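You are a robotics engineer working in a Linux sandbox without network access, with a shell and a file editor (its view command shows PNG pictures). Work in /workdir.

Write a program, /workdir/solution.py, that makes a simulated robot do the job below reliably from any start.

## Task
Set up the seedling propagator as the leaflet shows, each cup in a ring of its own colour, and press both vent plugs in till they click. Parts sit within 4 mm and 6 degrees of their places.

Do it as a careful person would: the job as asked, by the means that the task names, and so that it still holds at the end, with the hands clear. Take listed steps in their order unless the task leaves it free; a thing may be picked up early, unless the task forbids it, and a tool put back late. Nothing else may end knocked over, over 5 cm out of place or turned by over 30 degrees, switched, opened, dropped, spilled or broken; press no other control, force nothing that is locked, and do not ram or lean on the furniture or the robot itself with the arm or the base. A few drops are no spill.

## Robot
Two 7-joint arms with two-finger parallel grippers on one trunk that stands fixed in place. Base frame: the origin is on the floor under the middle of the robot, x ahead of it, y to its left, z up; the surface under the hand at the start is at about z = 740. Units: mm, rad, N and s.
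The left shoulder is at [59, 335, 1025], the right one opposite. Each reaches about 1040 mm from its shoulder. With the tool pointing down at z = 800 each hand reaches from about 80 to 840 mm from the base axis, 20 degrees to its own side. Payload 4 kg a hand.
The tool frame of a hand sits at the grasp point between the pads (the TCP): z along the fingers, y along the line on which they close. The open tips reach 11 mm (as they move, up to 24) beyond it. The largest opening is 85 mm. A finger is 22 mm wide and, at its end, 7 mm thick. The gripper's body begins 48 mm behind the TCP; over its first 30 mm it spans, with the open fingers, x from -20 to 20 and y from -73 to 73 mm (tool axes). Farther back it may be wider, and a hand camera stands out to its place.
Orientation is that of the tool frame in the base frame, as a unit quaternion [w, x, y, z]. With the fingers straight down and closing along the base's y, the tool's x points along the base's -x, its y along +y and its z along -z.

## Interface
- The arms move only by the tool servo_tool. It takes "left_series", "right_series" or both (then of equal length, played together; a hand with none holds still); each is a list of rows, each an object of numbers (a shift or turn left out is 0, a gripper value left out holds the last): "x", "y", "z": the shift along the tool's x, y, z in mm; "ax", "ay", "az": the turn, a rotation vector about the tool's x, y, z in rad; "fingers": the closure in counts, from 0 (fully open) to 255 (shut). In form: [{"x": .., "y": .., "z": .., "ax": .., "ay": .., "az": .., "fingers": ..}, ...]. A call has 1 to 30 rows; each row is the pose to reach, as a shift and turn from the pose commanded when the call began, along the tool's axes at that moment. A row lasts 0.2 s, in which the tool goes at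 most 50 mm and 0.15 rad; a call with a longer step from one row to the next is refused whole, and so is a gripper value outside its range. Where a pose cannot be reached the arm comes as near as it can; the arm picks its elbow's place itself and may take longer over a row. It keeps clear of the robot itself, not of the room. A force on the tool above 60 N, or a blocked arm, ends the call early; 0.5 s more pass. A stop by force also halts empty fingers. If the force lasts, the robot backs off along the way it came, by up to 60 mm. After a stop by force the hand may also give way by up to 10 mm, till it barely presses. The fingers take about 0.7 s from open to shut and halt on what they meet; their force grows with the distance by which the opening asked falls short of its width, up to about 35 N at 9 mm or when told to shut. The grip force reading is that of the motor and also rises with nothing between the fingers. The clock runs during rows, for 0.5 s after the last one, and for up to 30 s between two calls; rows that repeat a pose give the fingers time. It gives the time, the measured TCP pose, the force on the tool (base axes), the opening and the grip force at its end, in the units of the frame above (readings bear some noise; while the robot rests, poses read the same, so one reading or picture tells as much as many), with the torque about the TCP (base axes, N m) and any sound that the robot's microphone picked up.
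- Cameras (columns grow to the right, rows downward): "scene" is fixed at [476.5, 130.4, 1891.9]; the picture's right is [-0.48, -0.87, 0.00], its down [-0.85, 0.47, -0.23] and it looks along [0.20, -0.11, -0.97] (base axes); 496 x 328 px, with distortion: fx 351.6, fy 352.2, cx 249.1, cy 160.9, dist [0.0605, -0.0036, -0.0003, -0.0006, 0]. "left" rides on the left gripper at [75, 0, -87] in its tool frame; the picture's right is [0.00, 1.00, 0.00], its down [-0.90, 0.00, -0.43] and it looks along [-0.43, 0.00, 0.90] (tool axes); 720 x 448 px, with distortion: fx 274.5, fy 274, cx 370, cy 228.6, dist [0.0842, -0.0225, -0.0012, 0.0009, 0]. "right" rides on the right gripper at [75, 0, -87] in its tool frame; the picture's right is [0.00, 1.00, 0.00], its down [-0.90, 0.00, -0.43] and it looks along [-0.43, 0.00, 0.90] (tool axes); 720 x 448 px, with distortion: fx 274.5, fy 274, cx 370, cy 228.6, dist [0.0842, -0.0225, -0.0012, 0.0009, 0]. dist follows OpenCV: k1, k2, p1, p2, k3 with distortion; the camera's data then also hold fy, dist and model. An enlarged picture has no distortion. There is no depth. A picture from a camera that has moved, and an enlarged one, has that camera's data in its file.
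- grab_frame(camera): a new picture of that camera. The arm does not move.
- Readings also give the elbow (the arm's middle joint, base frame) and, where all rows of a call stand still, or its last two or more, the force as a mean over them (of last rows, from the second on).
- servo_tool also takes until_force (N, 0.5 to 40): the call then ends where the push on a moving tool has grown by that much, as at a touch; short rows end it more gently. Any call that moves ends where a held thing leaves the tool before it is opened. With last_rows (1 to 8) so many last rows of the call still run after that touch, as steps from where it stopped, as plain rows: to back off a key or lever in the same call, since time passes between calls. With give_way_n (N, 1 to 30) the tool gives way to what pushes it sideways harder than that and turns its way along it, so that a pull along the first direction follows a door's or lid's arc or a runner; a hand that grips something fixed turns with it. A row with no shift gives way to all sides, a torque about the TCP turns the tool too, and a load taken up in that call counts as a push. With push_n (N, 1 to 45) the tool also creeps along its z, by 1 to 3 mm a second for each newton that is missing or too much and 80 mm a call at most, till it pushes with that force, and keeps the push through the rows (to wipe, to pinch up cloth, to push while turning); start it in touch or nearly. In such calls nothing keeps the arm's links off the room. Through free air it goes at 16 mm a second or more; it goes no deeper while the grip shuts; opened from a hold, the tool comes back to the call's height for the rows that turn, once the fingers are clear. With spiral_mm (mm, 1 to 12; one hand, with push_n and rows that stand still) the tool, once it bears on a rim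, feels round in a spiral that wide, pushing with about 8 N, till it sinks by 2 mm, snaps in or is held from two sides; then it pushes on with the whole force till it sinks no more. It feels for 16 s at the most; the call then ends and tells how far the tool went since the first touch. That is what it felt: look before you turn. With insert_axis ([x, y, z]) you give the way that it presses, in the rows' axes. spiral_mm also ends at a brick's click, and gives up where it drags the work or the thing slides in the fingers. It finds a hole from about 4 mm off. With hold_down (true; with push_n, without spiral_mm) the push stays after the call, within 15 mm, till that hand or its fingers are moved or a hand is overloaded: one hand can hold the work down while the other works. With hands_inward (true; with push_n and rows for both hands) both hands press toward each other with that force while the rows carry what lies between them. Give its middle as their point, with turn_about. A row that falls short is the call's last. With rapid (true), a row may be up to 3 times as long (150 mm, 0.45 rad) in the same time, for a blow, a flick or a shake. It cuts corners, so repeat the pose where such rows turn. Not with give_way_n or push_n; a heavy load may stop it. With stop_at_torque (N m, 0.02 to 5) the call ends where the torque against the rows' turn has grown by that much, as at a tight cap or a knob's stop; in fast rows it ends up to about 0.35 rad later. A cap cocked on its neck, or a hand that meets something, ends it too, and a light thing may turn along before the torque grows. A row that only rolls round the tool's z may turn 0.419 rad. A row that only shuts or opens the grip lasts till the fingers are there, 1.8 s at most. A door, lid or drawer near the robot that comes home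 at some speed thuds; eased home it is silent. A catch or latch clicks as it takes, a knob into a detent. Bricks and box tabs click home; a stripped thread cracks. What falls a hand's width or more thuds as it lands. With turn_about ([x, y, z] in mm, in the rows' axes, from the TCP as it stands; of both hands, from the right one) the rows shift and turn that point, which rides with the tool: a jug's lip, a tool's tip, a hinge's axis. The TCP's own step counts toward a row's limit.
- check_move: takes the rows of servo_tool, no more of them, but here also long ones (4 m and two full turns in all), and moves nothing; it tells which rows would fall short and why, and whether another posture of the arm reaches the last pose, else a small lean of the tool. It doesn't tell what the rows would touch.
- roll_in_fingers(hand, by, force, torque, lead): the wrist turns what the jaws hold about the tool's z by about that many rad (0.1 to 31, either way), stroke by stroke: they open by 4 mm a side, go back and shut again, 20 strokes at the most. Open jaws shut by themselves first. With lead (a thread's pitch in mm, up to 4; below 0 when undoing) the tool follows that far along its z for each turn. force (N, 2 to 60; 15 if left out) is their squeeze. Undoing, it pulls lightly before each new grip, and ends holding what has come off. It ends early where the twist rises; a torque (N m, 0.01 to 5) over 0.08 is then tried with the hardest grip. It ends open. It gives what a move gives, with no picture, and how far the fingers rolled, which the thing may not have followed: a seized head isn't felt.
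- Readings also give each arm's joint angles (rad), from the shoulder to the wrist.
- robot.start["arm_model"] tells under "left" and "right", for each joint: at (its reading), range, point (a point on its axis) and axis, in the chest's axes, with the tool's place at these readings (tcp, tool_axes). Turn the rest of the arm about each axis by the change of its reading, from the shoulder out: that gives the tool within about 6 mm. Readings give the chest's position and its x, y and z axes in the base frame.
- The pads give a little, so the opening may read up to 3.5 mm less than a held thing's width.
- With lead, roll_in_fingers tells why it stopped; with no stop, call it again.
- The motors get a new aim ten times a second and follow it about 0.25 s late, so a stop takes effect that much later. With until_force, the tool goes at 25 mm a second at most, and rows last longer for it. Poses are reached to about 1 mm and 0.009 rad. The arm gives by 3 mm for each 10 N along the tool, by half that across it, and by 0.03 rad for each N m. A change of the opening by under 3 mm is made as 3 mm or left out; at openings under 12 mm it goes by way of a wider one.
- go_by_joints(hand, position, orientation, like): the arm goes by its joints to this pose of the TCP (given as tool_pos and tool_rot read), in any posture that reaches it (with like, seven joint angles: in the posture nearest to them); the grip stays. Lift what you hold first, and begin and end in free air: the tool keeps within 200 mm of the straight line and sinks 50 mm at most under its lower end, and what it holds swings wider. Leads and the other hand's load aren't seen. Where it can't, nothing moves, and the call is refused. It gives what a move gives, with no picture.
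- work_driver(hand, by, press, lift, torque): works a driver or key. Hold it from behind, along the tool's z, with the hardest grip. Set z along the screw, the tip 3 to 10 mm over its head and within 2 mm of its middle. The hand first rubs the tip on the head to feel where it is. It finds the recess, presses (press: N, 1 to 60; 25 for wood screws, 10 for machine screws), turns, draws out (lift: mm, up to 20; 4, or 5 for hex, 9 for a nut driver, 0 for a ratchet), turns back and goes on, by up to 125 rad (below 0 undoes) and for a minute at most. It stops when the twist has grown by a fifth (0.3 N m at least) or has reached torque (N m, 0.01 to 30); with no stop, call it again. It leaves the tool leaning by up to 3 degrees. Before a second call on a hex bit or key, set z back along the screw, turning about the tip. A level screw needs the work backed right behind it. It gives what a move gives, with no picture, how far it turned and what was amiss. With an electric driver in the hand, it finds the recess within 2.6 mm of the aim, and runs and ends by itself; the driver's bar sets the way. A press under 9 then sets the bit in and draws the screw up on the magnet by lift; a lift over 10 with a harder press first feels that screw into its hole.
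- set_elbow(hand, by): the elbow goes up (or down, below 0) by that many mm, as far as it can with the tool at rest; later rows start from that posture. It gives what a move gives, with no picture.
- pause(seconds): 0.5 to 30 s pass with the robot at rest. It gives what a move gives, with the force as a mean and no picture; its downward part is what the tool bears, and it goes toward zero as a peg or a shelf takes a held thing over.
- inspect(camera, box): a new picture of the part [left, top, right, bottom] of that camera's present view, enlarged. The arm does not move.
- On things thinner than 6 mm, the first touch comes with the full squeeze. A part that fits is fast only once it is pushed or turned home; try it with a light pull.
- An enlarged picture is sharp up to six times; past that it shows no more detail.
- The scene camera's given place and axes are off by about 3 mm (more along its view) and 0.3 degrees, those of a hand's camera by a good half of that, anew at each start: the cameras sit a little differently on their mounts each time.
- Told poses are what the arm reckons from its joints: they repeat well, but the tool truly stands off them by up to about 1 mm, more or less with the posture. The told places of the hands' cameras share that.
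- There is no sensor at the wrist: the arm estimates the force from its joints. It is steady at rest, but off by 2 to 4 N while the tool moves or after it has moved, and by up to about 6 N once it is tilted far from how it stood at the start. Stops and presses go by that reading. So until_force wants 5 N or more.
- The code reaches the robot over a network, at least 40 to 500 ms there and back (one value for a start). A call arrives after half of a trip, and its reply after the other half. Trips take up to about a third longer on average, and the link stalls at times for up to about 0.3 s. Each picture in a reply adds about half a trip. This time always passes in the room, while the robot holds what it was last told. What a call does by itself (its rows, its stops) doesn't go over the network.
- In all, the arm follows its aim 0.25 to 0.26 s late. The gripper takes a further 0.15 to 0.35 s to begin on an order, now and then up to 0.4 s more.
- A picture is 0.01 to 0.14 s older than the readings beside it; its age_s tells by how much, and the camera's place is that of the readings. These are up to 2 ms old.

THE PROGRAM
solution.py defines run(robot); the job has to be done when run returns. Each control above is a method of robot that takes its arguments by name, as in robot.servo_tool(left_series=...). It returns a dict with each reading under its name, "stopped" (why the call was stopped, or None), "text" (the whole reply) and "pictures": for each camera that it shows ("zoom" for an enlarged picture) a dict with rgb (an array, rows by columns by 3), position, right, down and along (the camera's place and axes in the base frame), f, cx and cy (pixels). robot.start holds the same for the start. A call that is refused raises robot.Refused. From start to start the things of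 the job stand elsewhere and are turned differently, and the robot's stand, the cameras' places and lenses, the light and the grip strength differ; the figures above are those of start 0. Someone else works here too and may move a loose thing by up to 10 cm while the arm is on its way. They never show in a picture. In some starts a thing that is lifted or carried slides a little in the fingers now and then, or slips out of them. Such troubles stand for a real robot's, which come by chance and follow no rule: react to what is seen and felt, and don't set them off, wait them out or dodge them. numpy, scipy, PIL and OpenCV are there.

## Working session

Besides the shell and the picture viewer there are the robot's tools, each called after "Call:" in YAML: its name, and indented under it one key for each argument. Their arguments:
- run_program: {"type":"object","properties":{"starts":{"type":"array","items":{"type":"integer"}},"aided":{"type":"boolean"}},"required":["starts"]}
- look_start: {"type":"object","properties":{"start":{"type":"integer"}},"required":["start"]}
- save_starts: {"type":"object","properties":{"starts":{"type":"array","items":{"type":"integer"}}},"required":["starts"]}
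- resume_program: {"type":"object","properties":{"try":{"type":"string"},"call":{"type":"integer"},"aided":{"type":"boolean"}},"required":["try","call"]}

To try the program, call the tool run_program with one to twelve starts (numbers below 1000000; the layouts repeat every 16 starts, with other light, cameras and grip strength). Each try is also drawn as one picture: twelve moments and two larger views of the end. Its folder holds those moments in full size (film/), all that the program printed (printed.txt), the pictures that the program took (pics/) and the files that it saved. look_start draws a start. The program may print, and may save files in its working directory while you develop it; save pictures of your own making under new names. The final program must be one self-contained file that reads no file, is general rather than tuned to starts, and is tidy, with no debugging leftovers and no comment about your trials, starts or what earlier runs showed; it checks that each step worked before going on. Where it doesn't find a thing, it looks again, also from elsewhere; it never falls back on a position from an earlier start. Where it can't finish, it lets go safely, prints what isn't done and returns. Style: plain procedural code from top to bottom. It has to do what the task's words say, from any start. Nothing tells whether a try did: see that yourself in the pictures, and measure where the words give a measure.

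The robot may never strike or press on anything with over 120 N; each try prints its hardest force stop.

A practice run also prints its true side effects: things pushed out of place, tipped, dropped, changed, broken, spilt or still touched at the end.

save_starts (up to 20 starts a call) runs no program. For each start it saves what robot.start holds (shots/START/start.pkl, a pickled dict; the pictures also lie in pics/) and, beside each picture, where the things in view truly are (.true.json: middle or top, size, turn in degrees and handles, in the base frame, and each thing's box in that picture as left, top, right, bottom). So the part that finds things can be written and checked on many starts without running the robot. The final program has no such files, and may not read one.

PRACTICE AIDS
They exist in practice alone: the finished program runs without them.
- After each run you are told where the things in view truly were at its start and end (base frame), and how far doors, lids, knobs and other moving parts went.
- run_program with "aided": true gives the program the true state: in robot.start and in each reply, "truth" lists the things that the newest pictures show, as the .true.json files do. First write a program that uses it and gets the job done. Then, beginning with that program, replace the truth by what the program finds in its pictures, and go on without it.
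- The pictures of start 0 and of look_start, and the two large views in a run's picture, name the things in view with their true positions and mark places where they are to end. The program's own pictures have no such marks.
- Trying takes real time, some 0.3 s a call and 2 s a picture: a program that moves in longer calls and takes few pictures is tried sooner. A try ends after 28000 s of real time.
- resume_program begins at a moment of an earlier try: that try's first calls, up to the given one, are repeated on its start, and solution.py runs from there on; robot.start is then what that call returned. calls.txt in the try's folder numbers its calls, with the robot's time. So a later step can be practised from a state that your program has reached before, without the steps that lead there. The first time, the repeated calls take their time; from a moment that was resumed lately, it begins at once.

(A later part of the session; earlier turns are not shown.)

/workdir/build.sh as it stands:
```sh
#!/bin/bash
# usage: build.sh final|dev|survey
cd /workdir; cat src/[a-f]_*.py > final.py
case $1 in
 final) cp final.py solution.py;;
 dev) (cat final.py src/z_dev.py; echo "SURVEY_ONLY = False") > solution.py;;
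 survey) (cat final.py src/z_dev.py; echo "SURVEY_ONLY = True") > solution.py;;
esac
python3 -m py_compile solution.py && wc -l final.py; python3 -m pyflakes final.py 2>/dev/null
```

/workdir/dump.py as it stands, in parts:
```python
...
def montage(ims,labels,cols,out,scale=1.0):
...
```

View /workdir/pics/end057.png

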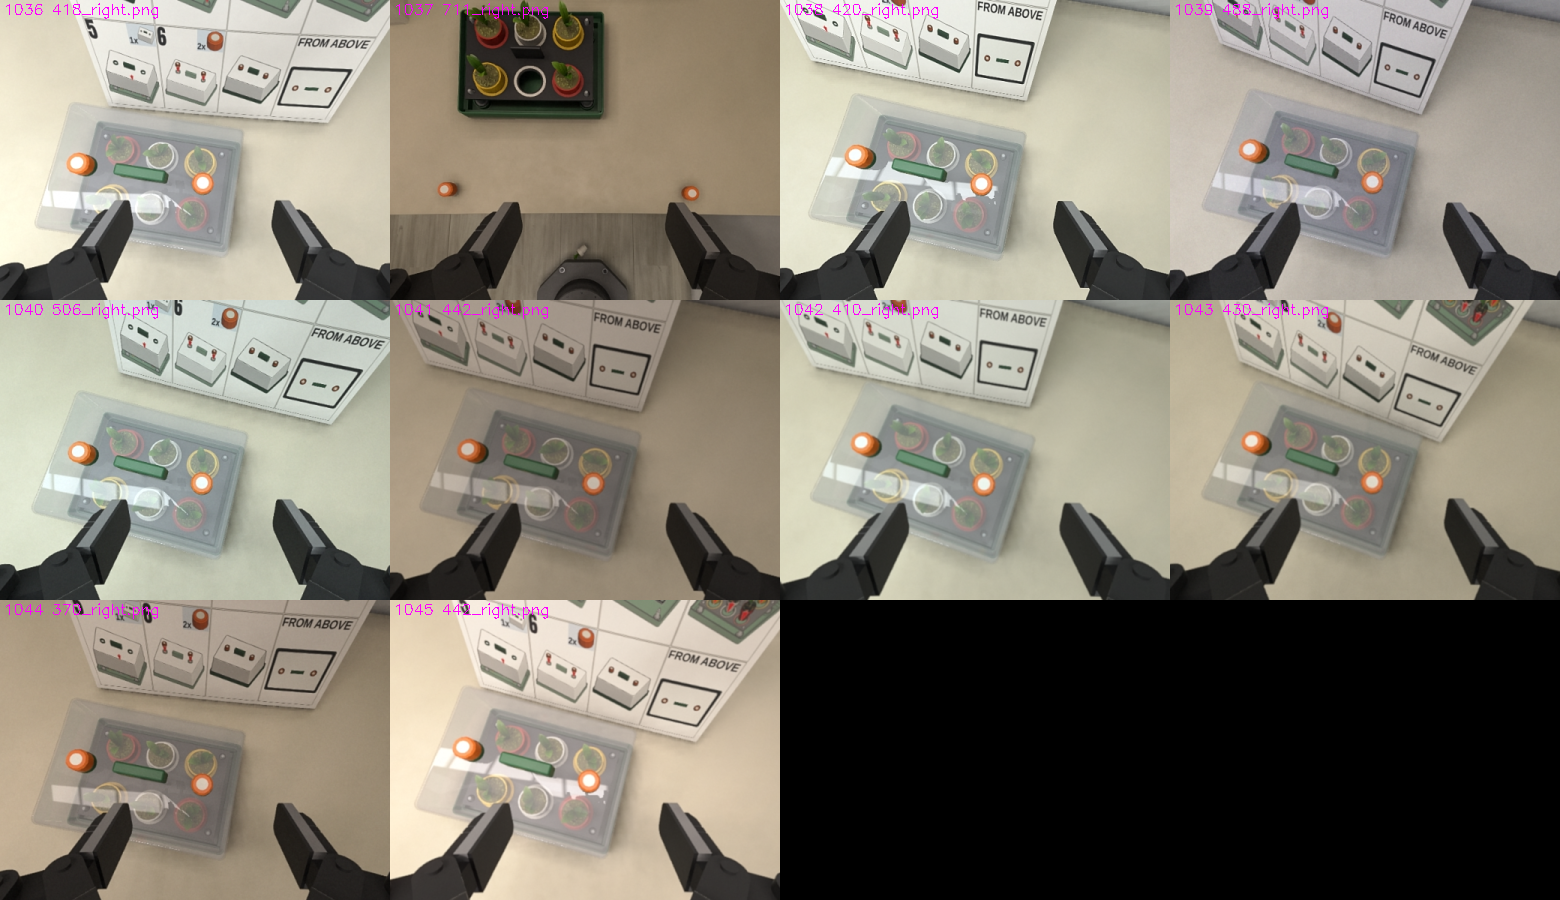

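View /workdir/pics/slip1037.png

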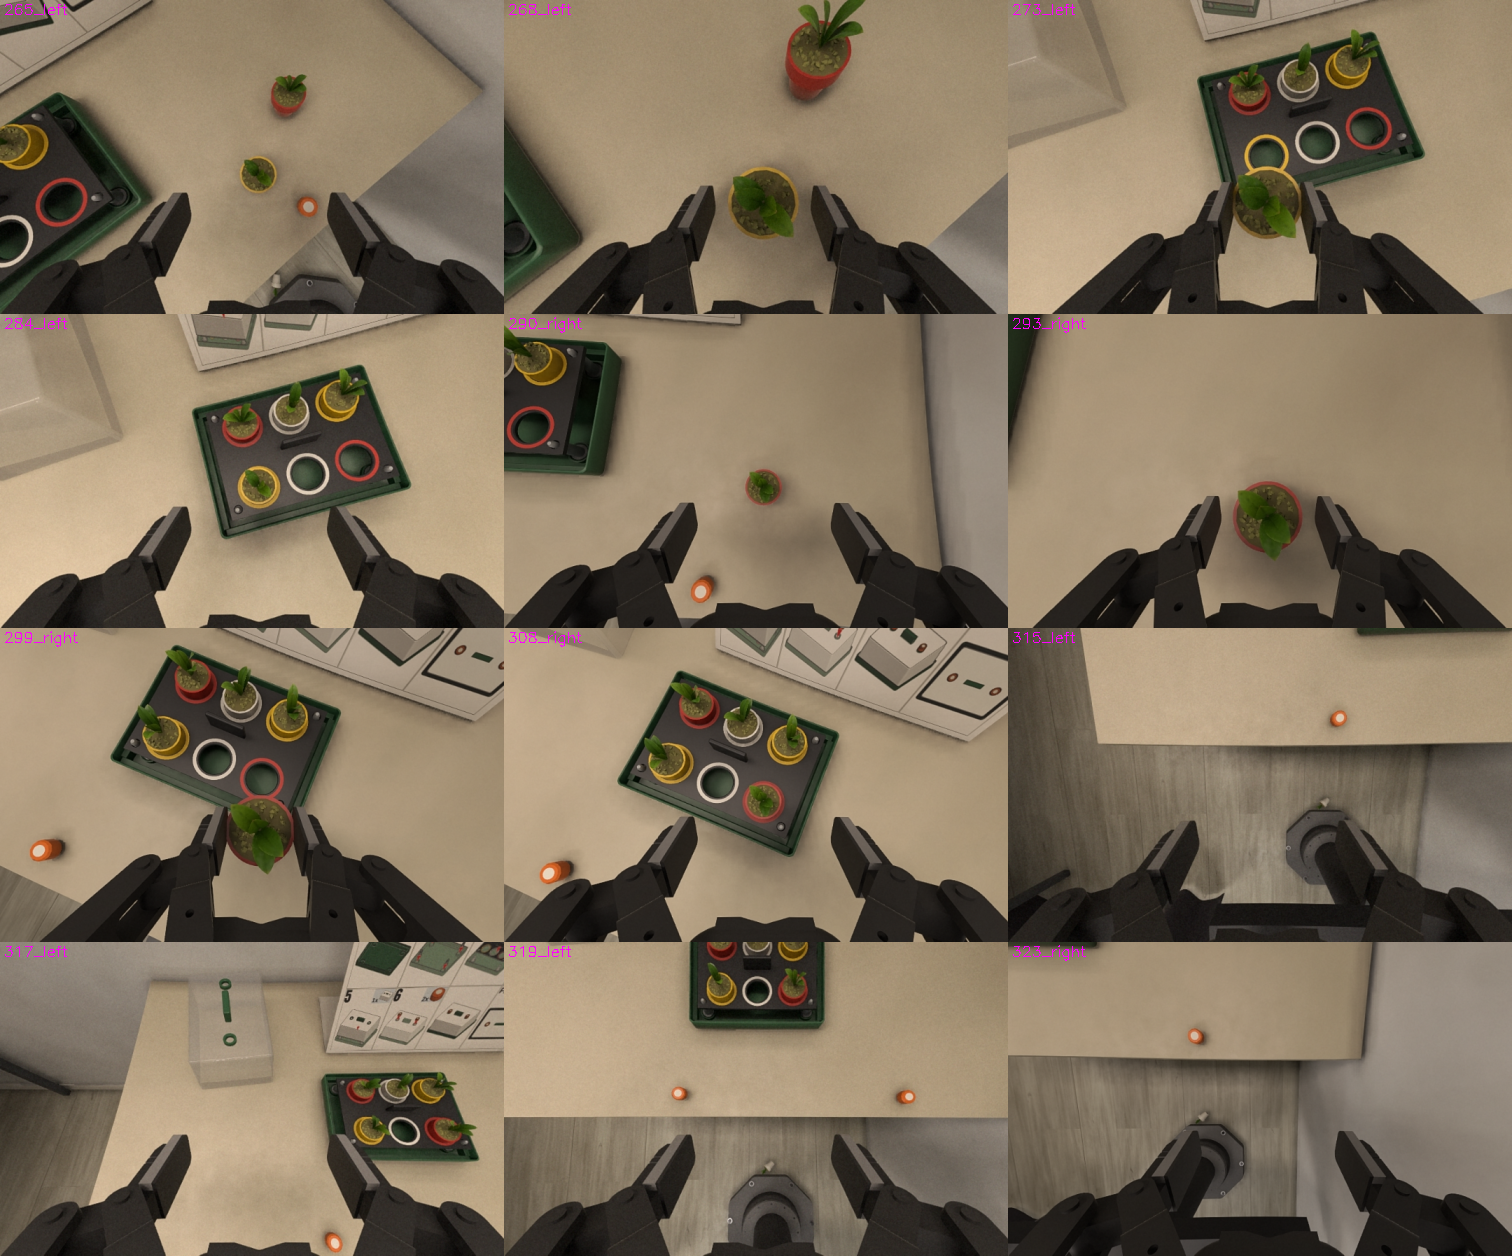

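```bash
cd /workdir; python3 - <<'EOF'
import glob,cv2,json,numpy as np
from dump import montage
ims=[];lab=[]
for n in ('148_left','152_left','159_left','161_left','164_left','177_right'):
    ims.append(cv2.imread('runs/057_start1037/pics/%s.png'%n)[...,::-1]); lab.append(n)
montage(ims,lab,3,'pics/slip1037b.png',0.7)
EOF
sed -n 128,146p runs/057_start1037/calls.txt | tr '\n' ';'
```

```text
128 265.2 s servo_tool;129 266.7 s servo_tool;130 267.9 s servo_tool;131 269.5 s servo_tool;132 272.7 s servo_tool;133 272.8 s grab_frame;134 275.6 s servo_tool;135 275.7 s grab_frame;136 279.1 s servo_tool;137 279.2 s grab_frame;138 282.9 s servo_tool;139 284.4 s servo_tool;140 285.6 s servo_tool;141 285.7 s grab_frame;142 287.2 s servo_tool;143 288.8 s servo_tool;144 290.1 s servo_tool;145 290.2 s grab_frame;146 291.7 s servo_tool;
```

View /workdir/pics/slip1037b.png

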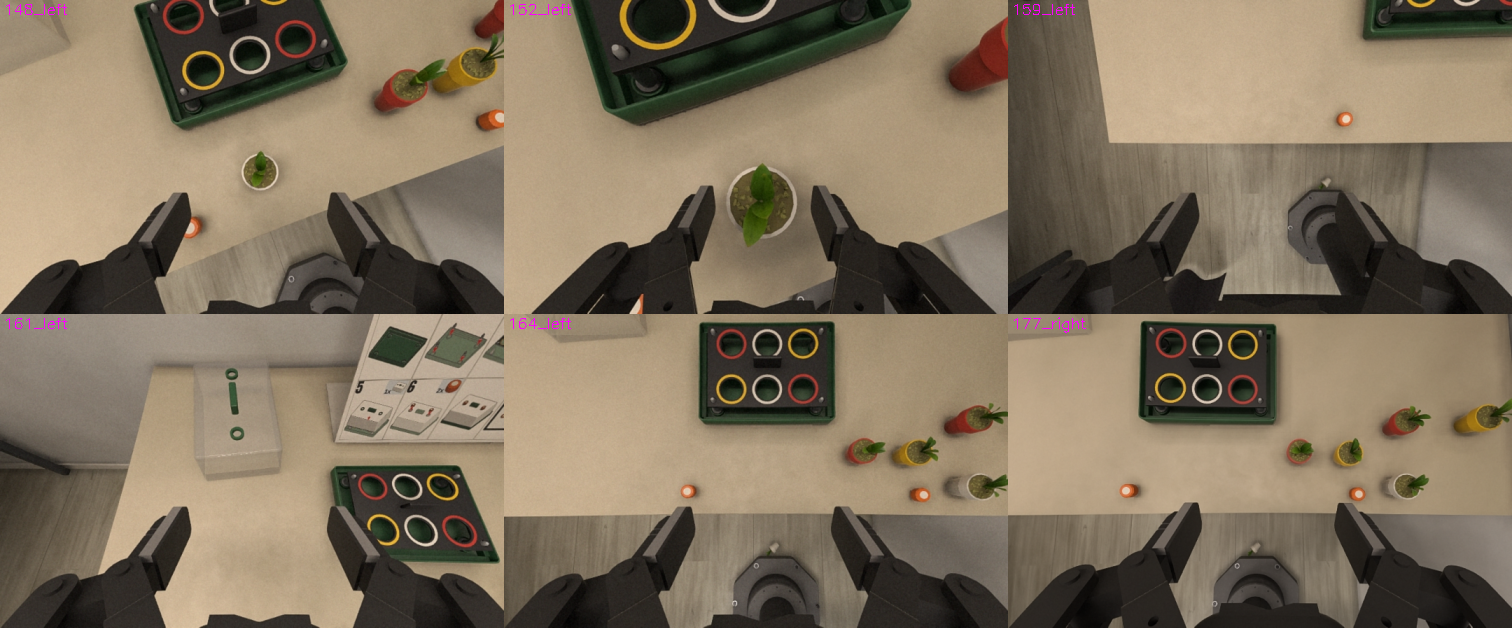

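```bash
cd /workdir; grep -l "dome stays on the rim" runs/*/printed.txt | cut -d/ -f2 | tr '\n' ' '; ./build.sh dev
```

```text
026_start134 032_start127 033_start134 033_start285 033_start297 036_start152 036_start153 041_start308 042_start1010 048_start348 057_start1040 057_start1041 1398 final.py
```

Call:
run_program:
  starts: [1040,1041]
  aided: true

```text
start 1040: the program ran to its end; ended at 766 s after 370 calls; force stops 0; side effects: none; picture: runs/058_start1040/film.png
truly, at the start (base frame, mm): deck leg middle [535.0, -5.0, 762.0], turned -88.0 degrees; deck leg middle [555.0, 201.0, 762.0], turned -133.0 degrees; deck leg middle [564.0, 299.0, 762.0], turned -104.0 degrees; deck leg middle [572.0, 421.0, 762.0], turned -180.0 degrees; cup deck middle [803.0, -324.0, 756.0], turned -87.0 degrees; red seedling cup middle [597.0, -274.0, 782.0], turned -106.0 degrees; white seedling cup middle [605.0, -71.0, 782.0], turned -7.0 degrees; yellow seedling cup middle [654.0, -455.0, 782.0], turned -37.0 degrees; yellow seedling cup middle [616.0, 3.0, 782.0], turned 62.0 degrees; white seedling cup middle [608.0, -201.0, 782.0], turned 110.0 degrees; red seedling cup middle [647.0, -350.0, 782.0], turned 90.0 degrees; clear dome middle [763.0, 273.0, 805.0], turned -96.0 degrees; vent plug middle [541.0, -169.0, 749.0], turned 12.0 degrees; vent plug middle [570.0, 104.0, 749.0], turned 96.0 degrees; propagator base middle [773.0, -45.0, 755.0], turned -90.0 degrees
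truly, at the end (base frame, mm): deck leg middle [710.0, -144.0, 766.0], turned -125.0 degrees; deck leg middle [836.0, -144.0, 766.0], turned 143.0 degrees; deck leg middle [835.0, 53.0, 766.0], turned -106.0 degrees; deck leg middle [709.0, 54.0, 766.0], turned 179.0 degrees; cup deck middle [773.0, -46.0, 794.0], turned -90.0 degrees; red seedling cup middle [815.0, 21.0, 791.0], turned -131.0 degrees; white seedling cup middle [815.0, -46.0, 791.0], turned -30.0 degrees; yellow seedling cup middle [816.0, -111.0, 791.0], turned 38.0 degrees; yellow seedling cup middle [731.0, 21.0, 791.0], turned 47.0 degrees; white seedling cup middle [731.0, -47.0, 791.0], turned 134.0 degrees; red seedling cup middle [731.0, -112.0, 791.0], turned 138.0 degrees; clear dome middle [773.0, -44.0, 823.0], turned -90.0 degrees; vent plug middle [773.0, 31.0, 874.0], turned 97.0 degrees
t562 Looking again, as the left hand did not get through: stopped in row 3 (left hand): the held thing left the tool; the commanded pose is now the measured one
t766 The propagator is set up.
t766 calls 370 elbow-wall 162 lens {'l': 1.015, 'r': 0.997} cpu 157

start 1041: the program ran to its end; ended at 647 s after 337 calls; force stops 0; side effects: none; picture: runs/058_start1041/film.png
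truly, at the start (base frame, mm): deck leg middle [621.0, 227.0, 762.0], turned -176.0 degrees; deck leg middle [640.0, 160.0, 762.0], turned -162.0 degrees; deck leg middle [622.0, 316.0, 762.0], turned -158.0 degrees; deck leg middle [546.0, 21.0, 762.0], turned 100.0 degrees; cup deck middle [879.0, -361.0, 756.0], turned 77.0 degrees; red seedling cup middle [688.0, -318.0, 782.0], turned -50.0 degrees; white seedling cup middle [586.0, -357.0, 782.0], turned -128.0 degrees; yellow seedling cup middle [568.0, -47.0, 782.0], turned 31.0 degrees; yellow seedling cup middle [581.0, -254.0, 782.0], turned 75.0 degrees; white seedling cup middle [559.0, -498.0, 782.0], turned 113.0 degrees; red seedling cup middle [678.0, -237.0, 782.0], turned 16.0 degrees; clear dome middle [798.0, 289.0, 805.0], turned -97.0 degrees; vent plug middle [598.0, 35.0, 749.0], turned 76.0 degrees; vent plug middle [589.0, -136.0, 749.0], turned 68.0 degrees; propagator base middle [773.0, -45.0, 755.0], turned -90.0 degrees
truly, at the end (base frame, mm): deck leg middle [836.0, 55.0, 766.0], turned -173.0 degrees; deck leg middle [710.0, 55.0, 766.0], turned -142.0 degrees; deck leg middle [711.0, -143.0, 766.0], turned 113.0 degrees; cup deck middle [774.0, -44.0, 794.0], turned 90.0 degrees; red seedling cup middle [733.0, -110.0, 791.0], turned -5.0 degrees; white seedling cup middle [817.0, -45.0, 791.0], turned -126.0 degrees; yellow seedling cup middle [732.0, 23.0, 791.0], turned 19.0 degrees; yellow seedling cup middle [816.0, -109.0, 791.0], turned 133.0 degrees; white seedling cup middle [733.0, -43.0, 791.0], turned 149.0 degrees; red seedling cup middle [816.0, 21.0, 791.0], turned 15.0 degrees; clear dome middle [775.0, -43.0, 823.0], turned -90.0 degrees; vent plug middle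 [775.0, 32.0, 874.0], turned 80.0 degrees; vent plug middle [775.0, -118.0, 874.0], turned 66.0 degrees
t647 The propagator is set up.
t647 calls 337 elbow-wall 185 lens {'l': 1.015, 'r': 0.997} cpu 128
```

```bash
cd /workdir; cmp solution.py solution_final_057.py; cmp final.py solution_final_057.py && echo "final.py == solution_final_057.py"; for s in 1040 1041; do echo == $s; awk '/^PLAN dome/{p=1} /^PLAN plug/{p=0} p' runs/058_start$s/log.txt | grep -E "^PLAN|^PRINT|^SLID|FELT|fit (dome|base|deck)" | cut -c1-150 | tail -32; done
```

```text
final.py == solution_final_057.py
== 1040
    fit base 0.67 [773.  -46.3 -89.9   0.4] err [ 1.  -1.3  0.1  0.4] tilt 0
    fit deck 0.49 [773.6 -46.3 -89.9  40.4] err [ 0.6 -0.3  0.1  2.4] tilt 0
    fit deck 0.49 [773.6 -46.3 -89.9  40.4] err [ 0.6 -0.3  0.1  2.4] tilt 0
    fit base 0.67 [773.2 -46.2 -90.    0.2] err [ 1.2 -1.2  0.   0.2] tilt 0
    fit base 0.67 [773.2 -46.2 -90.    0.2] err [ 1.2 -1.2  0.   0.2] tilt 0
    fit dome 0.73 [764.4 272.  -95.7   0.6] err [ 1.4 -1.   0.3  0.6] tilt 0
    fit dome 0.73 [764.4 272.  -95.7   0.6] err [ 1.4 -1.   0.3  0.6] tilt 0
    FELT10 short -0.6 miss [-0.4 -0.4] 
    fit dome 0.63 [763.  272.4 -95.8   3.2] err [ 0.  -0.6  0.2  3.2] tilt 0
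PRINT Looking again, as the left hand did not get through: stopped in row 3 (left hand): the held thing left the tool; the commanded pose is now the m
PLAN dome [765.  272.5 -96.    0. ] -> [772.5 -45.  -90.   18. ] effort 4.0 left [-6. 40.] [ 0. 40.] 60 0.0s
    fit base 0.67 [773.2 -46.5 -89.9   0.4] err [ 1.2 -1.5  0.1  0.4] tilt 0
    fit base 0.67 [773.2 -46.5 -89.9   0.4] err [ 1.2 -1.5  0.1  0.4] tilt 0
    fit deck 0.49 [773.9 -46.4 -89.9  40. ] err [ 0.9 -0.4  0.1  2. ] tilt 0
    fit deck 0.49 [773.9 -46.4 -89.9  40. ] err [ 0.9 -0.4  0.1  2. ] tilt 0
    fit base 0.67 [773.2 -46.5 -89.9   0.4] err [ 1.2 -1.5  0.1  0.4] tilt 0
    fit base 0.67 [773.2 -46.5 -89.9   0.4] err [ 1.2 -1.5  0.1  0.4] tilt 0
    fit dome 0.74 [764.8 273.5 -96.5   0.8] err [ 1.8 -0.5 -0.5  0.8] tilt 0
    fit dome 0.74 [764.8 273.5 -96.5   0.8] err [ 1.8 -0.5 -0.5  0.8] tilt 0
    FELT10 short 0.3 miss [ 0.1 -0.4] 
    fit dome 0.62 [763.2 273.9 -96.5   3.4] err [ 0.2 -0.1 -0.5  3.4] tilt 0
    fit dome 0.61 [772.8 -48.  -89.6 112. ] err [-0.2 -1.   0.4  5. ] tilt 1
    fit dome 0.43 [771.9 -45.1 -90.9 107. ] err [-1.1  1.9 -0.9 -0. ] tilt 1
    fit dome 0.38 [771.8 -42.9 -91.  103. ] err [-1.2  4.1 -1.  -4. ] tilt 1
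    fit base 0.55 [774.1 -46.4 -89.8  -1.4] err [ 2.1 -1.4  0.2 -1.4] tilt 0
    fit base 0.38 [702.2  35.  -90.3   0.6] err [-69.8  80.   -0.3   0.6] tilt 0
    FELT10 short -0.1 miss [-0.5 -0.1] dome true off [0. 0.] yaw 0 z 43 tilt 0
    FELT1 short 1.6 miss [-0.2 -0.7] dome true off [0. 0.] yaw 0 z 18 tilt 0
    fit base 0.49 [774.6 -46.3 -89.9  -1.4] err [ 2.6 -1.3  0.1 -1.4] tilt 0
    fit base 0.40 [774.6 -56.4 -89.6  -1.8] err [  2.6 -11.4   0.4  -1.8] tilt 0
    fit dome 0.61 [773.9 -45.9 -89.5  18.8] err [ 0.9 -0.9  0.5  0.8] tilt 0
    fit dome 0.61 [773.9 -45.9 -89.5  18.8] err [ 0.9 -0.9  0.5  0.8] tilt 0
== 1041
PLAN dome [797.5 290.  -96.    0. ] -> [774.3 -44.3 -89.7  18. ] effort 2.1 left [-6. 40.] [ 0.3 40. ] 60 0.0s
    fit base 0.70 [772.9 -43.8 -89.6   0.2] err [-0.1  1.2  0.4  0.2] tilt 0
    fit base 0.70 [772.9 -43.8 -89.6   0.2] err [-0.1  1.2  0.4  0.2] tilt 0
    fit deck 0.52 [773.2 -42.7 -89.7  39.6] err [-0.8  1.3  0.3  1.6] tilt 0
    fit deck 0.52 [773.2 -42.7 -89.7  39.6] err [-0.8  1.3  0.3  1.6] tilt 0
    fit base 0.70 [772.9 -43.8 -89.6   0.2] err [-0.1  1.2  0.4  0.2] tilt 0
    fit base 0.70 [772.9 -43.8 -89.6   0.2] err [-0.1  1.2  0.4  0.2] tilt 0
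    fit dome 0.77 [797.2 289.8 -97.    0.8] err [-0.8  0.8  0.   0.8] tilt 0
    fit dome 0.77 [797.2 289.8 -97.    0.8] err [-0.8  0.8  0.   0.8] tilt 0
    FELT10 short -0.4 miss [0.  0.8] 
    fit dome 0.62 [796.  290.3 -96.9   3.4] err [-2.   1.3  0.1  3.4] tilt 0
    fit dome 0.60 [770.6 -43.4 -90.  108.7] err [-0.4  0.6  0.   3.7] tilt 0
    fit dome 0.45 [769.4 -46.4 -89.  103.7] err [-1.6 -2.4  1.  -1.3] tilt 0
    fit dome 0.36 [771.8 -48.1 -90.7 100.7] err [ 0.8 -4.1 -0.7 -4.3] tilt 0
    fit base 0.49 [774.6 -44.2 -89.8  -3.6] err [ 1.6  0.8  0.2 -3.6] tilt 0
    fit base 0.36 [ 701.9 -126.2  -89.2    2.8] err [-71.1 -81.2   0.8   2.8] tilt 0
    FELT10 short 0.2 miss [ 0.4 -0.7] dome true off [ 1. -1.] yaw 0 z 44 tilt 0
    FELT1 short 1.0 miss [0.6 0.1] dome true off [1. 0.] yaw 0 z 18 tilt 0
    fit base 0.53 [773.4 -43.8 -89.7  -2.2] err [ 0.4  1.2  0.3 -2.2] tilt 0
    fit base 0.42 [773.5 -53.8 -89.8  -2.6] err [ 0.5 -8.8  0.2 -2.6] tilt 0
    fit dome 0.64 [773.6 -43.8 -89.6  18.4] err [-0.4  1.2  0.4  0.4] tilt 0
    fit dome 0.64 [773.6 -43.8 -89.6  18.4] err [-0.4  1.2  0.4  0.4] tilt 0cmp: EOF on ‘solution_final_057.py’ after byte 64703, line 1398
```

```bash
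cd /workdir; for f in runs/0{42,43,44,45,46,47,48,49,50,51,56,57,58}_start*/printed.txt; do r=$(echo $f | cut -d/ -f2); n=$(grep -c "dome stays on the rim" $f); [ $n -gt 0 ] && echo "$r rim x$n: $(grep -E 'set up|Not done' $f | cut -c1-80)"; done 2>/dev/null; ls -d runs/0{42,43,44,45,46,47,48,49,50,51,56,57,58}_start* 2>/dev/null | wc -l
```

```text
042_start1010 rim x1: The propagator is set up.
048_start348 rim x1: t811 The propagator is set up.
057_start1040 rim x1: The propagator is set up.
057_start1041 rim x1: The propagator is set up.
87
```

```bash
cd /workdir; cp solution_final_057.py solution.py; cmp solution.py runs/057_start1036/solution.py && echo "identical to the file run in 057"; tail -5 solution.py
```

```text
identical to the file run in 057
            park(hand)
    except (Mishap, robot.Refused) as why:
        print('Stopped, as', why)
    undone = ['%d %s(s) not fitted' % (len(open_slots(kind)), kind) for kind in STEPS if open_slots(kind)]
    print('Not done: ' + ', '.join(undone) if undone else 'The propagator is set up.')
```

Call:
run_program:
  starts: [1046,1047,1048,1049,1050,1051,1052,1053,1054,1055]
  aided: false

```text
start 1046: the program ran to its end; ended at 787 s after 382 calls; force stops 0; side effects: none; picture: runs/059_start1046/film.png
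truly, at the start (base frame, mm): deck leg middle [715.0, 264.0, 762.0], turned -85.0 degrees; deck leg middle [685.0, 101.0, 762.0], turned -65.0 degrees; deck leg middle [731.0, 87.0, 762.0], turned -111.0 degrees; deck leg middle [537.0, 213.0, 762.0], turned 68.0 degrees; cup deck middle [917.0, -500.0, 756.0], turned -85.0 degrees; red seedling cup middle [717.0, -332.0, 782.0], turned 148.0 degrees; white seedling cup middle [592.0, -333.0, 782.0], turned 178.0 degrees; yellow seedling cup middle [676.0, -635.0, 782.0], turned -151.0 degrees; yellow seedling cup middle [607.0, -431.0, 782.0], turned 65.0 degrees; white seedling cup middle [604.0, -118.0, 782.0], turned 15.0 degrees; red seedling cup middle [723.0, -440.0, 782.0], turned -106.0 degrees; clear dome middle [908.0, 230.0, 805.0], turned -178.0 degrees; vent plug middle [636.0, -51.0, 749.0], turned 117.0 degrees; vent plug middle [647.0, -213.0, 749.0], turned -108.0 degrees; propagator base middle [773.0, -145.0, 755.0], turned -90.0 degrees
truly, at the end (base frame, mm): deck leg middle [707.0, -44.0, 766.0], turned -66.0 degrees; deck leg middle [707.0, -241.0, 766.0], turned -111.0 degrees; deck leg middle [833.0, -44.0, 766.0], turned 72.0 degrees; cup deck middle [769.0, -142.0, 794.0], turned -90.0 degrees; red seedling cup middle [811.0, -75.0, 791.0], turned 136.0 degrees; white seedling cup middle [812.0, -142.0, 791.0], turned -178.0 degrees; yellow seedling cup middle [812.0, -208.0, 791.0], turned -57.0 degrees; yellow seedling cup middle [727.0, -76.0, 791.0], turned 19.0 degrees; white seedling cup middle [727.0, -142.0, 791.0], turned 8.0 degrees; red seedling cup middle [727.0, -209.0, 791.0], turned -48.0 degrees; clear dome middle [771.0, -142.0, 823.0], turned 90.0 degrees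; vent plug middle [771.0, -67.0, 874.0], turned 102.0 degrees; vent plug middle [771.0, -217.0, 874.0], turned -100.0 degrees
Looking again, as the right hand did not get through: stopped in row 3 (right hand): the held thing left the tool; the commanded pose is now the measured one
The propagator is set up.

start 1047: the program ran to its end; ended at 691 s after 361 calls; force stops 0; side effects: none; picture: runs/059_start1047/film.png
truly, at the start (base frame, mm): deck leg middle [655.0, 290.0, 762.0], turned 28.0 degrees; deck leg middle [592.0, -39.0, 762.0], turned -129.0 degrees; deck leg middle [677.0, -2.0, 762.0], turned -81.0 degrees; deck leg middle [569.0, 153.0, 762.0], turned -140.0 degrees; cup deck middle [908.0, -483.0, 756.0], turned -163.0 degrees; red seedling cup middle [634.0, -153.0, 782.0], turned 150.0 degrees; white seedling cup middle [669.0, -251.0, 782.0], turned 43.0 degrees; yellow seedling cup middle [597.0, -476.0, 782.0], turned 117.0 degrees; yellow seedling cup middle [767.0, -292.0, 782.0], turned -1.0 degrees; white seedling cup middle [621.0, -353.0, 782.0], turned -61.0 degrees; red seedling cup middle [701.0, -388.0, 782.0], turned -132.0 degrees; clear dome middle [867.0, 274.0, 805.0], turned 15.0 degrees; vent plug middle [706.0, 74.0, 749.0], turned 66.0 degrees; vent plug middle [699.0, 122.0, 749.0], turned -1.0 degrees
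truly, at the end (base frame, mm): deck leg middle [760.0, 4.0, 766.0], turned 38.0 degrees; deck leg middle [886.0, -194.0, 766.0], turned -167.0 degrees; deck leg middle [759.0, -194.0, 766.0], turned -106.0 degrees; deck leg middle [885.0, 4.0, 766.0], turned -130.0 degrees; cup deck middle [822.0, -95.0, 794.0], turned -90.0 degrees; red seedling cup middle [864.0, -29.0, 791.0], turned 154.0 degrees; white seedling cup middle [865.0, -95.0, 791.0], turned 41.0 degrees; yellow seedling cup middle [865.0, -160.0, 791.0], turned 173.0 degrees; yellow seedling cup middle [781.0, -29.0, 791.0], turned -23.0 degrees; white seedling cup middle [781.0, -95.0, 791.0], turned -41.0 degrees; red seedling cup middle [781.0, -160.0, 791.0], turned -85.0 degrees; clear dome middle [823.0, -93.0, 823.0], turned -90.0 degrees; vent plug middle [823.0, -168.0, 874.0], turned 97.0 degrees; vent plug middle [822.0, -18.0, 874.0], turned 23.0 degrees
The propagator is set up.

start 1048: the program ran to its end; ended at 807 s after 361 calls; force stops 0; side effects: none; picture: runs/059_start1048/film.png
truly, at the start (base frame, mm): deck leg middle [627.0, -29.0, 762.0], turned 77.0 degrees; deck leg middle [609.0, 237.0, 762.0], turned 91.0 degrees; deck leg middle [546.0, 14.0, 762.0], turned 30.0 degrees; deck leg middle [652.0, 104.0, 762.0], turned 94.0 degrees; cup deck middle [824.0, -368.0, 756.0], turned -90.0 degrees; red seedling cup middle [661.0, -454.0, 782.0], turned 2.0 degrees; white seedling cup middle [550.0, -283.0, 782.0], turned -62.0 degrees; yellow seedling cup middle [669.0, -574.0, 782.0], turned 23.0 degrees; yellow seedling cup middle [618.0, -374.0, 782.0], turned -16.0 degrees; white seedling cup middle [589.0, -166.0, 782.0], turned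 86.0 degrees; red seedling cup middle [683.0, -279.0, 782.0], turned 18.0 degrees; clear dome middle [888.0, 288.0, 805.0], turned -155.0 degrees; vent plug middle [586.0, 133.0, 749.0], turned -104.0 degrees; vent plug middle [549.0, -59.0, 749.0], turned -23.0 degrees
truly, at the end (base frame, mm): deck leg middle [834.0, -193.0, 766.0], turned 64.0 degrees; deck leg middle [708.0, 5.0, 766.0], turned 105.0 degrees; deck leg middle [708.0, -193.0, 766.0], turned -12.0 degrees; deck leg middle [834.0, 5.0, 766.0], turned 112.0 degrees; cup deck middle [772.0, -94.0, 794.0], turned -90.0 degrees; red seedling cup middle [730.0, -160.0, 791.0], turned 56.0 degrees; white seedling cup middle [815.0, -94.0, 791.0], turned -61.0 degrees; yellow seedling cup middle [814.0, -160.0, 791.0], turned 105.0 degrees; yellow seedling cup middle [730.0, -29.0, 791.0], turned -49.0 degrees; white seedling cup middle [730.0, -94.0, 791.0], turned 90.0 degrees; red seedling cup middle [814.0, -29.0, 791.0], turned -4.0 degrees; clear dome middle [773.0, -94.0, 823.0], turned 90.0 degrees; vent plug middle [773.0, -19.0, 874.0], turned -109.0 degrees; vent plug middle [773.0, -169.0, 874.0], turned -39.0 degrees
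Looking again, as the dome is not between the fingers
The propagator is set up.

start 1049: the program ran to its end; ended at 715 s after 389 calls; force stops 0; side effects: none; picture: runs/059_start1049/film.png
truly, at the start (base frame, mm): deck leg middle [671.0, 174.0, 762.0], turned 106.0 degrees; deck leg middle [679.0, 300.0, 762.0], turned 83.0 degrees; deck leg middle [632.0, 215.0, 762.0], turned -4.0 degrees; deck leg middle [582.0, 97.0, 762.0], turned -132.0 degrees; cup deck middle [872.0, -285.0, 756.0], turned -102.0 degrees; red seedling cup middle [716.0, -384.0, 782.0], turned -55.0 degrees; white seedling cup middle [651.0, 87.0, 782.0], turned -62.0 degrees; yellow seedling cup middle [608.0, -384.0, 782.0], turned 7.0 degrees; yellow seedling cup middle [715.0, -263.0, 782.0], turned -38.0 degrees; white seedling cup middle [615.0, -245.0, 782.0], turned -89.0 degrees; red seedling cup middle [641.0, -50.0, 782.0], turned -178.0 degrees; clear dome middle [835.0, 325.0, 805.0], turned 75.0 degrees; vent plug middle [604.0, 12.0, 749.0], turned -16.0 degrees; vent plug middle [674.0, -166.0, 749.0], turned 166.0 degrees
truly, at the end (base frame, mm): deck leg middle [881.0, -95.0, 766.0], turned 74.0 degrees; deck leg middle [755.0, 103.0, 766.0], turned 89.0 degrees; deck leg middle [881.0, 103.0, 766.0], turned 3.0 degrees; deck leg middle [755.0, -95.0, 766.0], turned -120.0 degrees; cup deck middle [819.0, 4.0, 794.0], turned -90.0 degrees; red seedling cup middle [776.0, -62.0, 791.0], turned -2.0 degrees; white seedling cup middle [777.0, 4.0, 791.0], turned -63.0 degrees; yellow seedling cup middle [860.0, -62.0, 791.0], turned 58.0 degrees; yellow seedling cup middle [778.0, 71.0, 791.0], turned -35.0 degrees; white seedling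 cup middle [861.0, 4.0, 791.0], turned -87.0 degrees; red seedling cup middle [862.0, 70.0, 791.0], turned 167.0 degrees; clear dome middle [818.0, 2.0, 823.0], turned 90.0 degrees; vent plug middle [819.0, 77.0, 874.0], turned -6.0 degrees; vent plug middle [818.0, -73.0, 874.0], turned 169.0 degrees
The propagator is set up.

start 1050: the program ran to its end; ended at 656 s after 352 calls; force stops 0; side effects: none; picture: runs/059_start1050/film.png
truly, at the start (base frame, mm): deck leg middle [647.0, 240.0, 762.0], turned 32.0 degrees; deck leg middle [548.0, 417.0, 762.0], turned 134.0 degrees; deck leg middle [641.0, 310.0, 762.0], turned -104.0 degrees; deck leg middle [588.0, 237.0, 762.0], turned -147.0 degrees; cup deck middle [732.0, -217.0, 756.0], turned -79.0 degrees; red seedling cup middle [581.0, -272.0, 782.0], turned -147.0 degrees; white seedling cup middle [543.0, 46.0, 782.0], turned 60.0 degrees; yellow seedling cup middle [820.0, -403.0, 782.0], turned -2.0 degrees; yellow seedling cup middle [627.0, -35.0, 782.0], turned -169.0 degrees; white seedling cup middle [613.0, 30.0, 782.0], turned 176.0 degrees; red seedling cup middle [568.0, -182.0, 782.0], turned -174.0 degrees; clear dome middle [841.0, 433.0, 805.0], turned -151.0 degrees; vent plug middle [626.0, 143.0, 749.0], turned 143.0 degrees; vent plug middle [543.0, -64.0, 749.0], turned 59.0 degrees; propagator base middle [773.0, 55.0, 755.0], turned -90.0 degrees
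truly, at the end (base frame, mm): deck leg middle [837.0, -44.0, 766.0], turned -5.0 degrees; deck leg middle [710.0, 152.0, 766.0], turned 130.0 degrees; deck leg middle [835.0, 153.0, 766.0], turned -94.0 degrees; deck leg middle [711.0, -46.0, 766.0], turned 134.0 degrees; cup deck middle [773.0, 54.0, 794.0], turned -90.0 degrees; red seedling cup middle [732.0, -13.0, 791.0], turned -109.0 degrees; white seedling cup middle [816.0, 54.0, 791.0], turned 89.0 degrees; yellow seedling cup middle [816.0, -11.0, 791.0], turned 64.0 degrees; yellow seedling cup middle [732.0, 119.0, 791.0], turned 176.0 degrees; white seedling cup middle [732.0, 53.0, 791.0], turned -169.0 degrees; red seedling cup middle [815.0, 120.0, 791.0], turned 164.0 degrees; clear dome middle [774.0, 55.0, 823.0], turned -90.0 degrees; vent plug middle [773.0, 130.0, 874.0], turned 145.0 degrees
The propagator is set up.

start 1051: the program ran to its end; ended at 742 s after 378 calls; force stops 0; side effects: none; picture: runs/059_start1051/film.png
truly, at the start (base frame, mm): deck leg middle [634.0, 6.0, 762.0], turned 113.0 degrees; deck leg middle [722.0, 71.0, 762.0], turned -101.0 degrees; deck leg middle [681.0, 154.0, 762.0], turned -80.0 degrees; deck leg middle [620.0, 122.0, 762.0], turned -113.0 degrees; cup deck middle [876.0, -469.0, 756.0], turned 92.0 degrees; red seedling cup middle [711.0, -325.0, 782.0], turned -175.0 degrees; white seedling cup middle [611.0, -97.0, 782.0], turned 168.0 degrees; yellow seedling cup middle [678.0, -532.0, 782.0], turned 23.0 degrees; yellow seedling cup middle [616.0, -276.0, 782.0], turned -124.0 degrees; white seedling cup middle [551.0, -450.0, 782.0], turned 21.0 degrees; red seedling cup middle [682.0, -428.0, 782.0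], turned 95.0 degrees; clear dome middle [841.0, 276.0, 805.0], turned -114.0 degrees; vent plug middle [642.0, 252.0, 749.0], turned 114.0 degrees; vent plug middle [580.0, 196.0, 749.0], turned -67.0 degrees; propagator base middle [773.0, -95.0, 755.0], turned -90.0 degrees
truly, at the end (base frame, mm): deck leg middle [710.0, -193.0, 766.0], turned 86.0 degrees; deck leg middle [835.0, -193.0, 766.0], turned -103.0 degrees; deck leg middle [710.0, 5.0, 766.0], turned -56.0 degrees; deck leg middle [836.0, 5.0, 766.0], turned -99.0 degrees; cup deck middle [773.0, -94.0, 794.0], turned 89.0 degrees; red seedling cup middle [816.0, -28.0, 791.0], turned 175.0 degrees; white seedling cup middle [815.0, -94.0, 791.0], turned 152.0 degrees; yellow seedling cup middle [815.0, -160.0, 791.0], turned 101.0 degrees; yellow seedling cup middle [732.0, -26.0, 791.0], turned -127.0 degrees; white seedling cup middle [731.0, -94.0, 791.0], turned 52.0 degrees; red seedling cup middle [731.0, -159.0, 791.0], turned 147.0 degrees; clear dome middle [772.0, -95.0, 823.0], turned -90.0 degrees; vent plug middle [772.0, -20.0, 874.0], turned 97.0 degrees; vent plug middle [772.0, -170.0, 874.0], turned -96.0 degrees
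Looking again, as it found no way there; nothing moved
The propagator is set up.

start 1052: the program ran to its end; ended at 759 s after 355 calls; force stops 0; side effects: none; picture: runs/059_start1052/film.png
truly, at the start (base frame, mm): deck leg middle [531.0, -295.0, 762.0], turned 166.0 degrees; deck leg middle [547.0, 242.0, 762.0], turned 11.0 degrees; deck leg middle [599.0, 127.0, 762.0], turned 166.0 degrees; deck leg middle [624.0, 308.0, 762.0], turned 117.0 degrees; cup deck middle [813.0, -420.0, 756.0], turned -90.0 degrees; red seedling cup middle [615.0, -364.0, 782.0], turned -13.0 degrees; white seedling cup middle [544.0, -585.0, 782.0], turned -84.0 degrees; yellow seedling cup middle [677.0, -562.0, 782.0], turned -57.0 degrees; yellow seedling cup middle [627.0, -469.0, 782.0], turned 6.0 degrees; white seedling cup middle [627.0, -279.0, 782.0], turned -143.0 degrees; red seedling cup middle [533.0, -367.0, 782.0], turned 147.0 degrees; clear dome middle [805.0, 226.0, 805.0], turned -95.0 degrees; vent plug middle [563.0, -208.0, 749.0], turned 114.0 degrees; vent plug middle [610.0, 31.0, 749.0], turned 82.0 degrees
truly, at the end (base frame, mm): deck leg middle [709.0, -246.0, 766.0], turned -170.0 degrees; deck leg middle [833.0, -47.0, 766.0], turned 14.0 degrees; deck leg middle [835.0, -245.0, 766.0], turned 84.0 degrees; deck leg middle [707.0, -48.0, 766.0], turned 134.0 degrees; cup deck middle [772.0, -147.0, 794.0], turned -89.0 degrees; red seedling cup middle [814.0, -80.0, 791.0], turned 47.0 degrees; white seedling cup middle [731.0, -148.0, 791.0], turned -45.0 degrees; yellow seedling cup middle [814.0, -212.0, 791.0], turned 92.0 degrees; yellow seedling cup middle [730.0, -81.0, 791.0], turned -22.0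 degrees; white seedling cup middle [814.0, -147.0, 791.0], turned -135.0 degrees; red seedling cup middle [731.0, -213.0, 791.0], turned -160.0 degrees; clear dome middle [773.0, -148.0, 823.0], turned -90.0 degrees; vent plug middle [773.0, -73.0, 874.0], turned 81.0 degrees
Looking again, as the cup is not between the fingers
The propagator is set up.

start 1053: the program ran to its end; ended at 830 s after 475 calls; force stops 0; side effects: none; picture: runs/059_start1053/film.png
truly, at the start (base frame, mm): deck leg middle [581.0, -5.0, 762.0], turned -151.0 degrees; deck leg middle [659.0, 292.0, 762.0], turned 83.0 degrees; deck leg middle [651.0, 478.0, 762.0], turned -79.0 degrees; deck leg middle [742.0, 295.0, 762.0], turned 111.0 degrees; cup deck middle [881.0, -226.0, 756.0], turned -85.0 degrees; red seedling cup middle [665.0, -116.0, 782.0], turned -83.0 degrees; white seedling cup middle [627.0, 98.0, 782.0], turned -27.0 degrees; yellow seedling cup middle [722.0, -439.0, 782.0], turned -180.0 degrees; yellow seedling cup middle [661.0, -206.0, 782.0], turned 21.0 degrees; white seedling cup middle [601.0, -299.0, 782.0], turned -27.0 degrees; red seedling cup middle [718.0, -304.0, 782.0], turned -144.0 degrees; clear dome middle [1026.0, 402.0, 805.0], turned -174.0 degrees; vent plug middle [587.0, -231.0, 749.0], turned 126.0 degrees; vent plug middle [594.0, 208.0, 749.0], turned 35.0 degrees; propagator base middle [823.0, 55.0, 755.0], turned -90.0 degrees
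truly, at the end (base frame, mm): deck leg middle [886.0, -42.0, 766.0], turned -164.0 degrees; deck leg middle [760.0, -42.0, 766.0], turned 71.0 degrees; deck leg middle [760.0, 156.0, 766.0], turned -85.0 degrees; deck leg middle [886.0, 155.0, 766.0], turned 114.0 degrees; cup deck middle [824.0, 57.0, 794.0], turned -90.0 degrees; red seedling cup middle [866.0, 123.0, 791.0], turned -93.0 degrees; white seedling cup middle [783.0, 57.0, 791.0], turned -26.0 degrees; yellow seedling cup middle [867.0, -9.0, 791.0], turned -139.0 degrees; yellow seedling cup middle [783.0, 123.0, 791.0], turned 15.0 degrees; white seedling cup middle [866.0, 57.0, 791.0], turned -7.0 degrees; red seedling cup middle [783.0, -10.0, 791.0], turned -104.0 degrees; clear dome middle [823.0, 57.0, 823.0], turned -91.0 degrees; vent plug middle [822.0, -18.0, 874.0], turned 139.0 degrees; vent plug middle [824.0, 132.0, 874.0], turned 34.0 degrees
The propagator is set up.

start 1054: the program ran to its end; ended at 663 s after 351 calls; force stops 0; side effects: none; picture: runs/059_start1054/film.png
truly, at the start (base frame, mm): deck leg middle [549.0, 257.0, 762.0], turned -37.0 degrees; deck leg middle [638.0, 16.0, 762.0], turned -167.0 degrees; deck leg middle [635.0, -148.0, 762.0], turned 80.0 degrees; deck leg middle [591.0, 186.0, 762.0], turned 180.0 degrees; cup deck middle [854.0, -460.0, 756.0], turned -125.0 degrees; red seedling cup middle [640.0, -503.0, 782.0], turned 137.0 degrees; white seedling cup middle [651.0, -317.0, 782.0], turned -178.0 degrees; yellow seedling cup middle [626.0, -231.0, 782.0], turned 114.0 degrees; yellow seedling cup middle [574.0, -313.0, 782.0], turned 11.0 degrees; white seedling cup middle [535.0, -498.0, 782.0], turned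 178.0 degrees; red seedling cup middle [555.0, -181.0, 782.0], turned 90.0 degrees; clear dome middle [786.0, 221.0, 805.0], turned 166.0 degrees; vent plug middle [534.0, 95.0, 749.0], turned 172.0 degrees; vent plug middle [646.0, -402.0, 749.0], turned -35.0 degrees
truly, at the end (base frame, mm): deck leg middle [708.0, 6.0, 766.0], turned -24.0 degrees; deck leg middle [706.0, -192.0, 766.0], turned 166.0 degrees; deck leg middle [832.0, -192.0, 766.0], turned 84.0 degrees; deck leg middle [833.0, 5.0, 766.0], turned -166.0 degrees; cup deck middle [770.0, -93.0, 794.0], turned -91.0 degrees; red seedling cup middle [727.0, -159.0, 791.0], turned -165.0 degrees; white seedling cup middle [728.0, -91.0, 791.0], turned -171.0 degrees; yellow seedling cup middle [728.0, -26.0, 791.0], turned 110.0 degrees; yellow seedling cup middle [811.0, -159.0, 791.0], turned 72.0 degrees; white seedling cup middle [813.0, -93.0, 791.0], turned -169.0 degrees; red seedling cup middle [813.0, -27.0, 791.0], turned 69.0 degrees; clear dome middle [770.0, -93.0, 823.0], turned 90.0 degrees; vent plug middle [771.0, -18.0, 874.0], turned 171.0 degrees; vent plug middle [770.0, -168.0, 874.0], turned -18.0 degrees
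The propagator is set up.

start 1055: the program ran to its end; ended at 665 s after 335 calls; force stops 0; side effects: none; picture: runs/059_start1055/film.png
truly, at the start (base frame, mm): deck leg middle [661.0, 330.0, 762.0], turned 168.0 degrees; deck leg middle [624.0, 85.0, 762.0], turned 66.0 degrees; deck leg middle [646.0, 137.0, 762.0], turned 72.0 degrees; deck leg middle [541.0, 123.0, 762.0], turned 127.0 degrees; cup deck middle [829.0, -325.0, 756.0], turned -88.0 degrees; red seedling cup middle [534.0, -345.0, 782.0], turned -56.0 degrees; white seedling cup middle [626.0, -491.0, 782.0], turned -141.0 degrees; yellow seedling cup middle [671.0, -410.0, 782.0], turned 50.0 degrees; yellow seedling cup middle [610.0, -39.0, 782.0], turned 56.0 degrees; white seedling cup middle [655.0, -245.0, 782.0], turned -103.0 degrees; red seedling cup middle [599.0, -150.0, 782.0], turned -117.0 degrees; clear dome middle [817.0, 305.0, 805.0], turned -90.0 degrees; vent plug middle [539.0, 255.0, 749.0], turned 79.0 degrees; vent plug middle [597.0, -216.0, 749.0], turned -2.0 degrees; propagator base middle [773.0, -45.0, 755.0], turned -90.0 degrees
truly, at the end (base frame, mm): deck leg middle [710.0, 55.0, 766.0], turned 177.0 degrees; deck leg middle [836.0, 55.0, 766.0], turned 51.0 degrees; deck leg middle [710.0, -143.0, 766.0], turned 82.0 degrees; cup deck middle [773.0, -45.0, 794.0], turned -90.0 degrees; red seedling cup middle [732.0, -110.0, 791.0], turned -8.0 degrees; white seedling cup middle [733.0, -44.0, 791.0], turned -103.0 degrees; yellow seedling cup middle [816.0, -110.0, 791.0], turned 142.0 degrees; yellow seedling cup middle [732.0, 21.0, 791.0], turned 44.0 degrees; white seedling cup middle [816.0, -45.0, 791.0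], turned -108.0 degrees; red seedling cup middle [817.0, 22.0, 791.0], turned -149.0 degrees; clear dome middle [775.0, -45.0, 823.0], turned -90.0 degrees; vent plug middle [774.0, 30.0, 874.0], turned 66.0 degrees; vent plug middle [775.0, -120.0, 874.0], turned 2.0 degrees
The propagator is set up.
```

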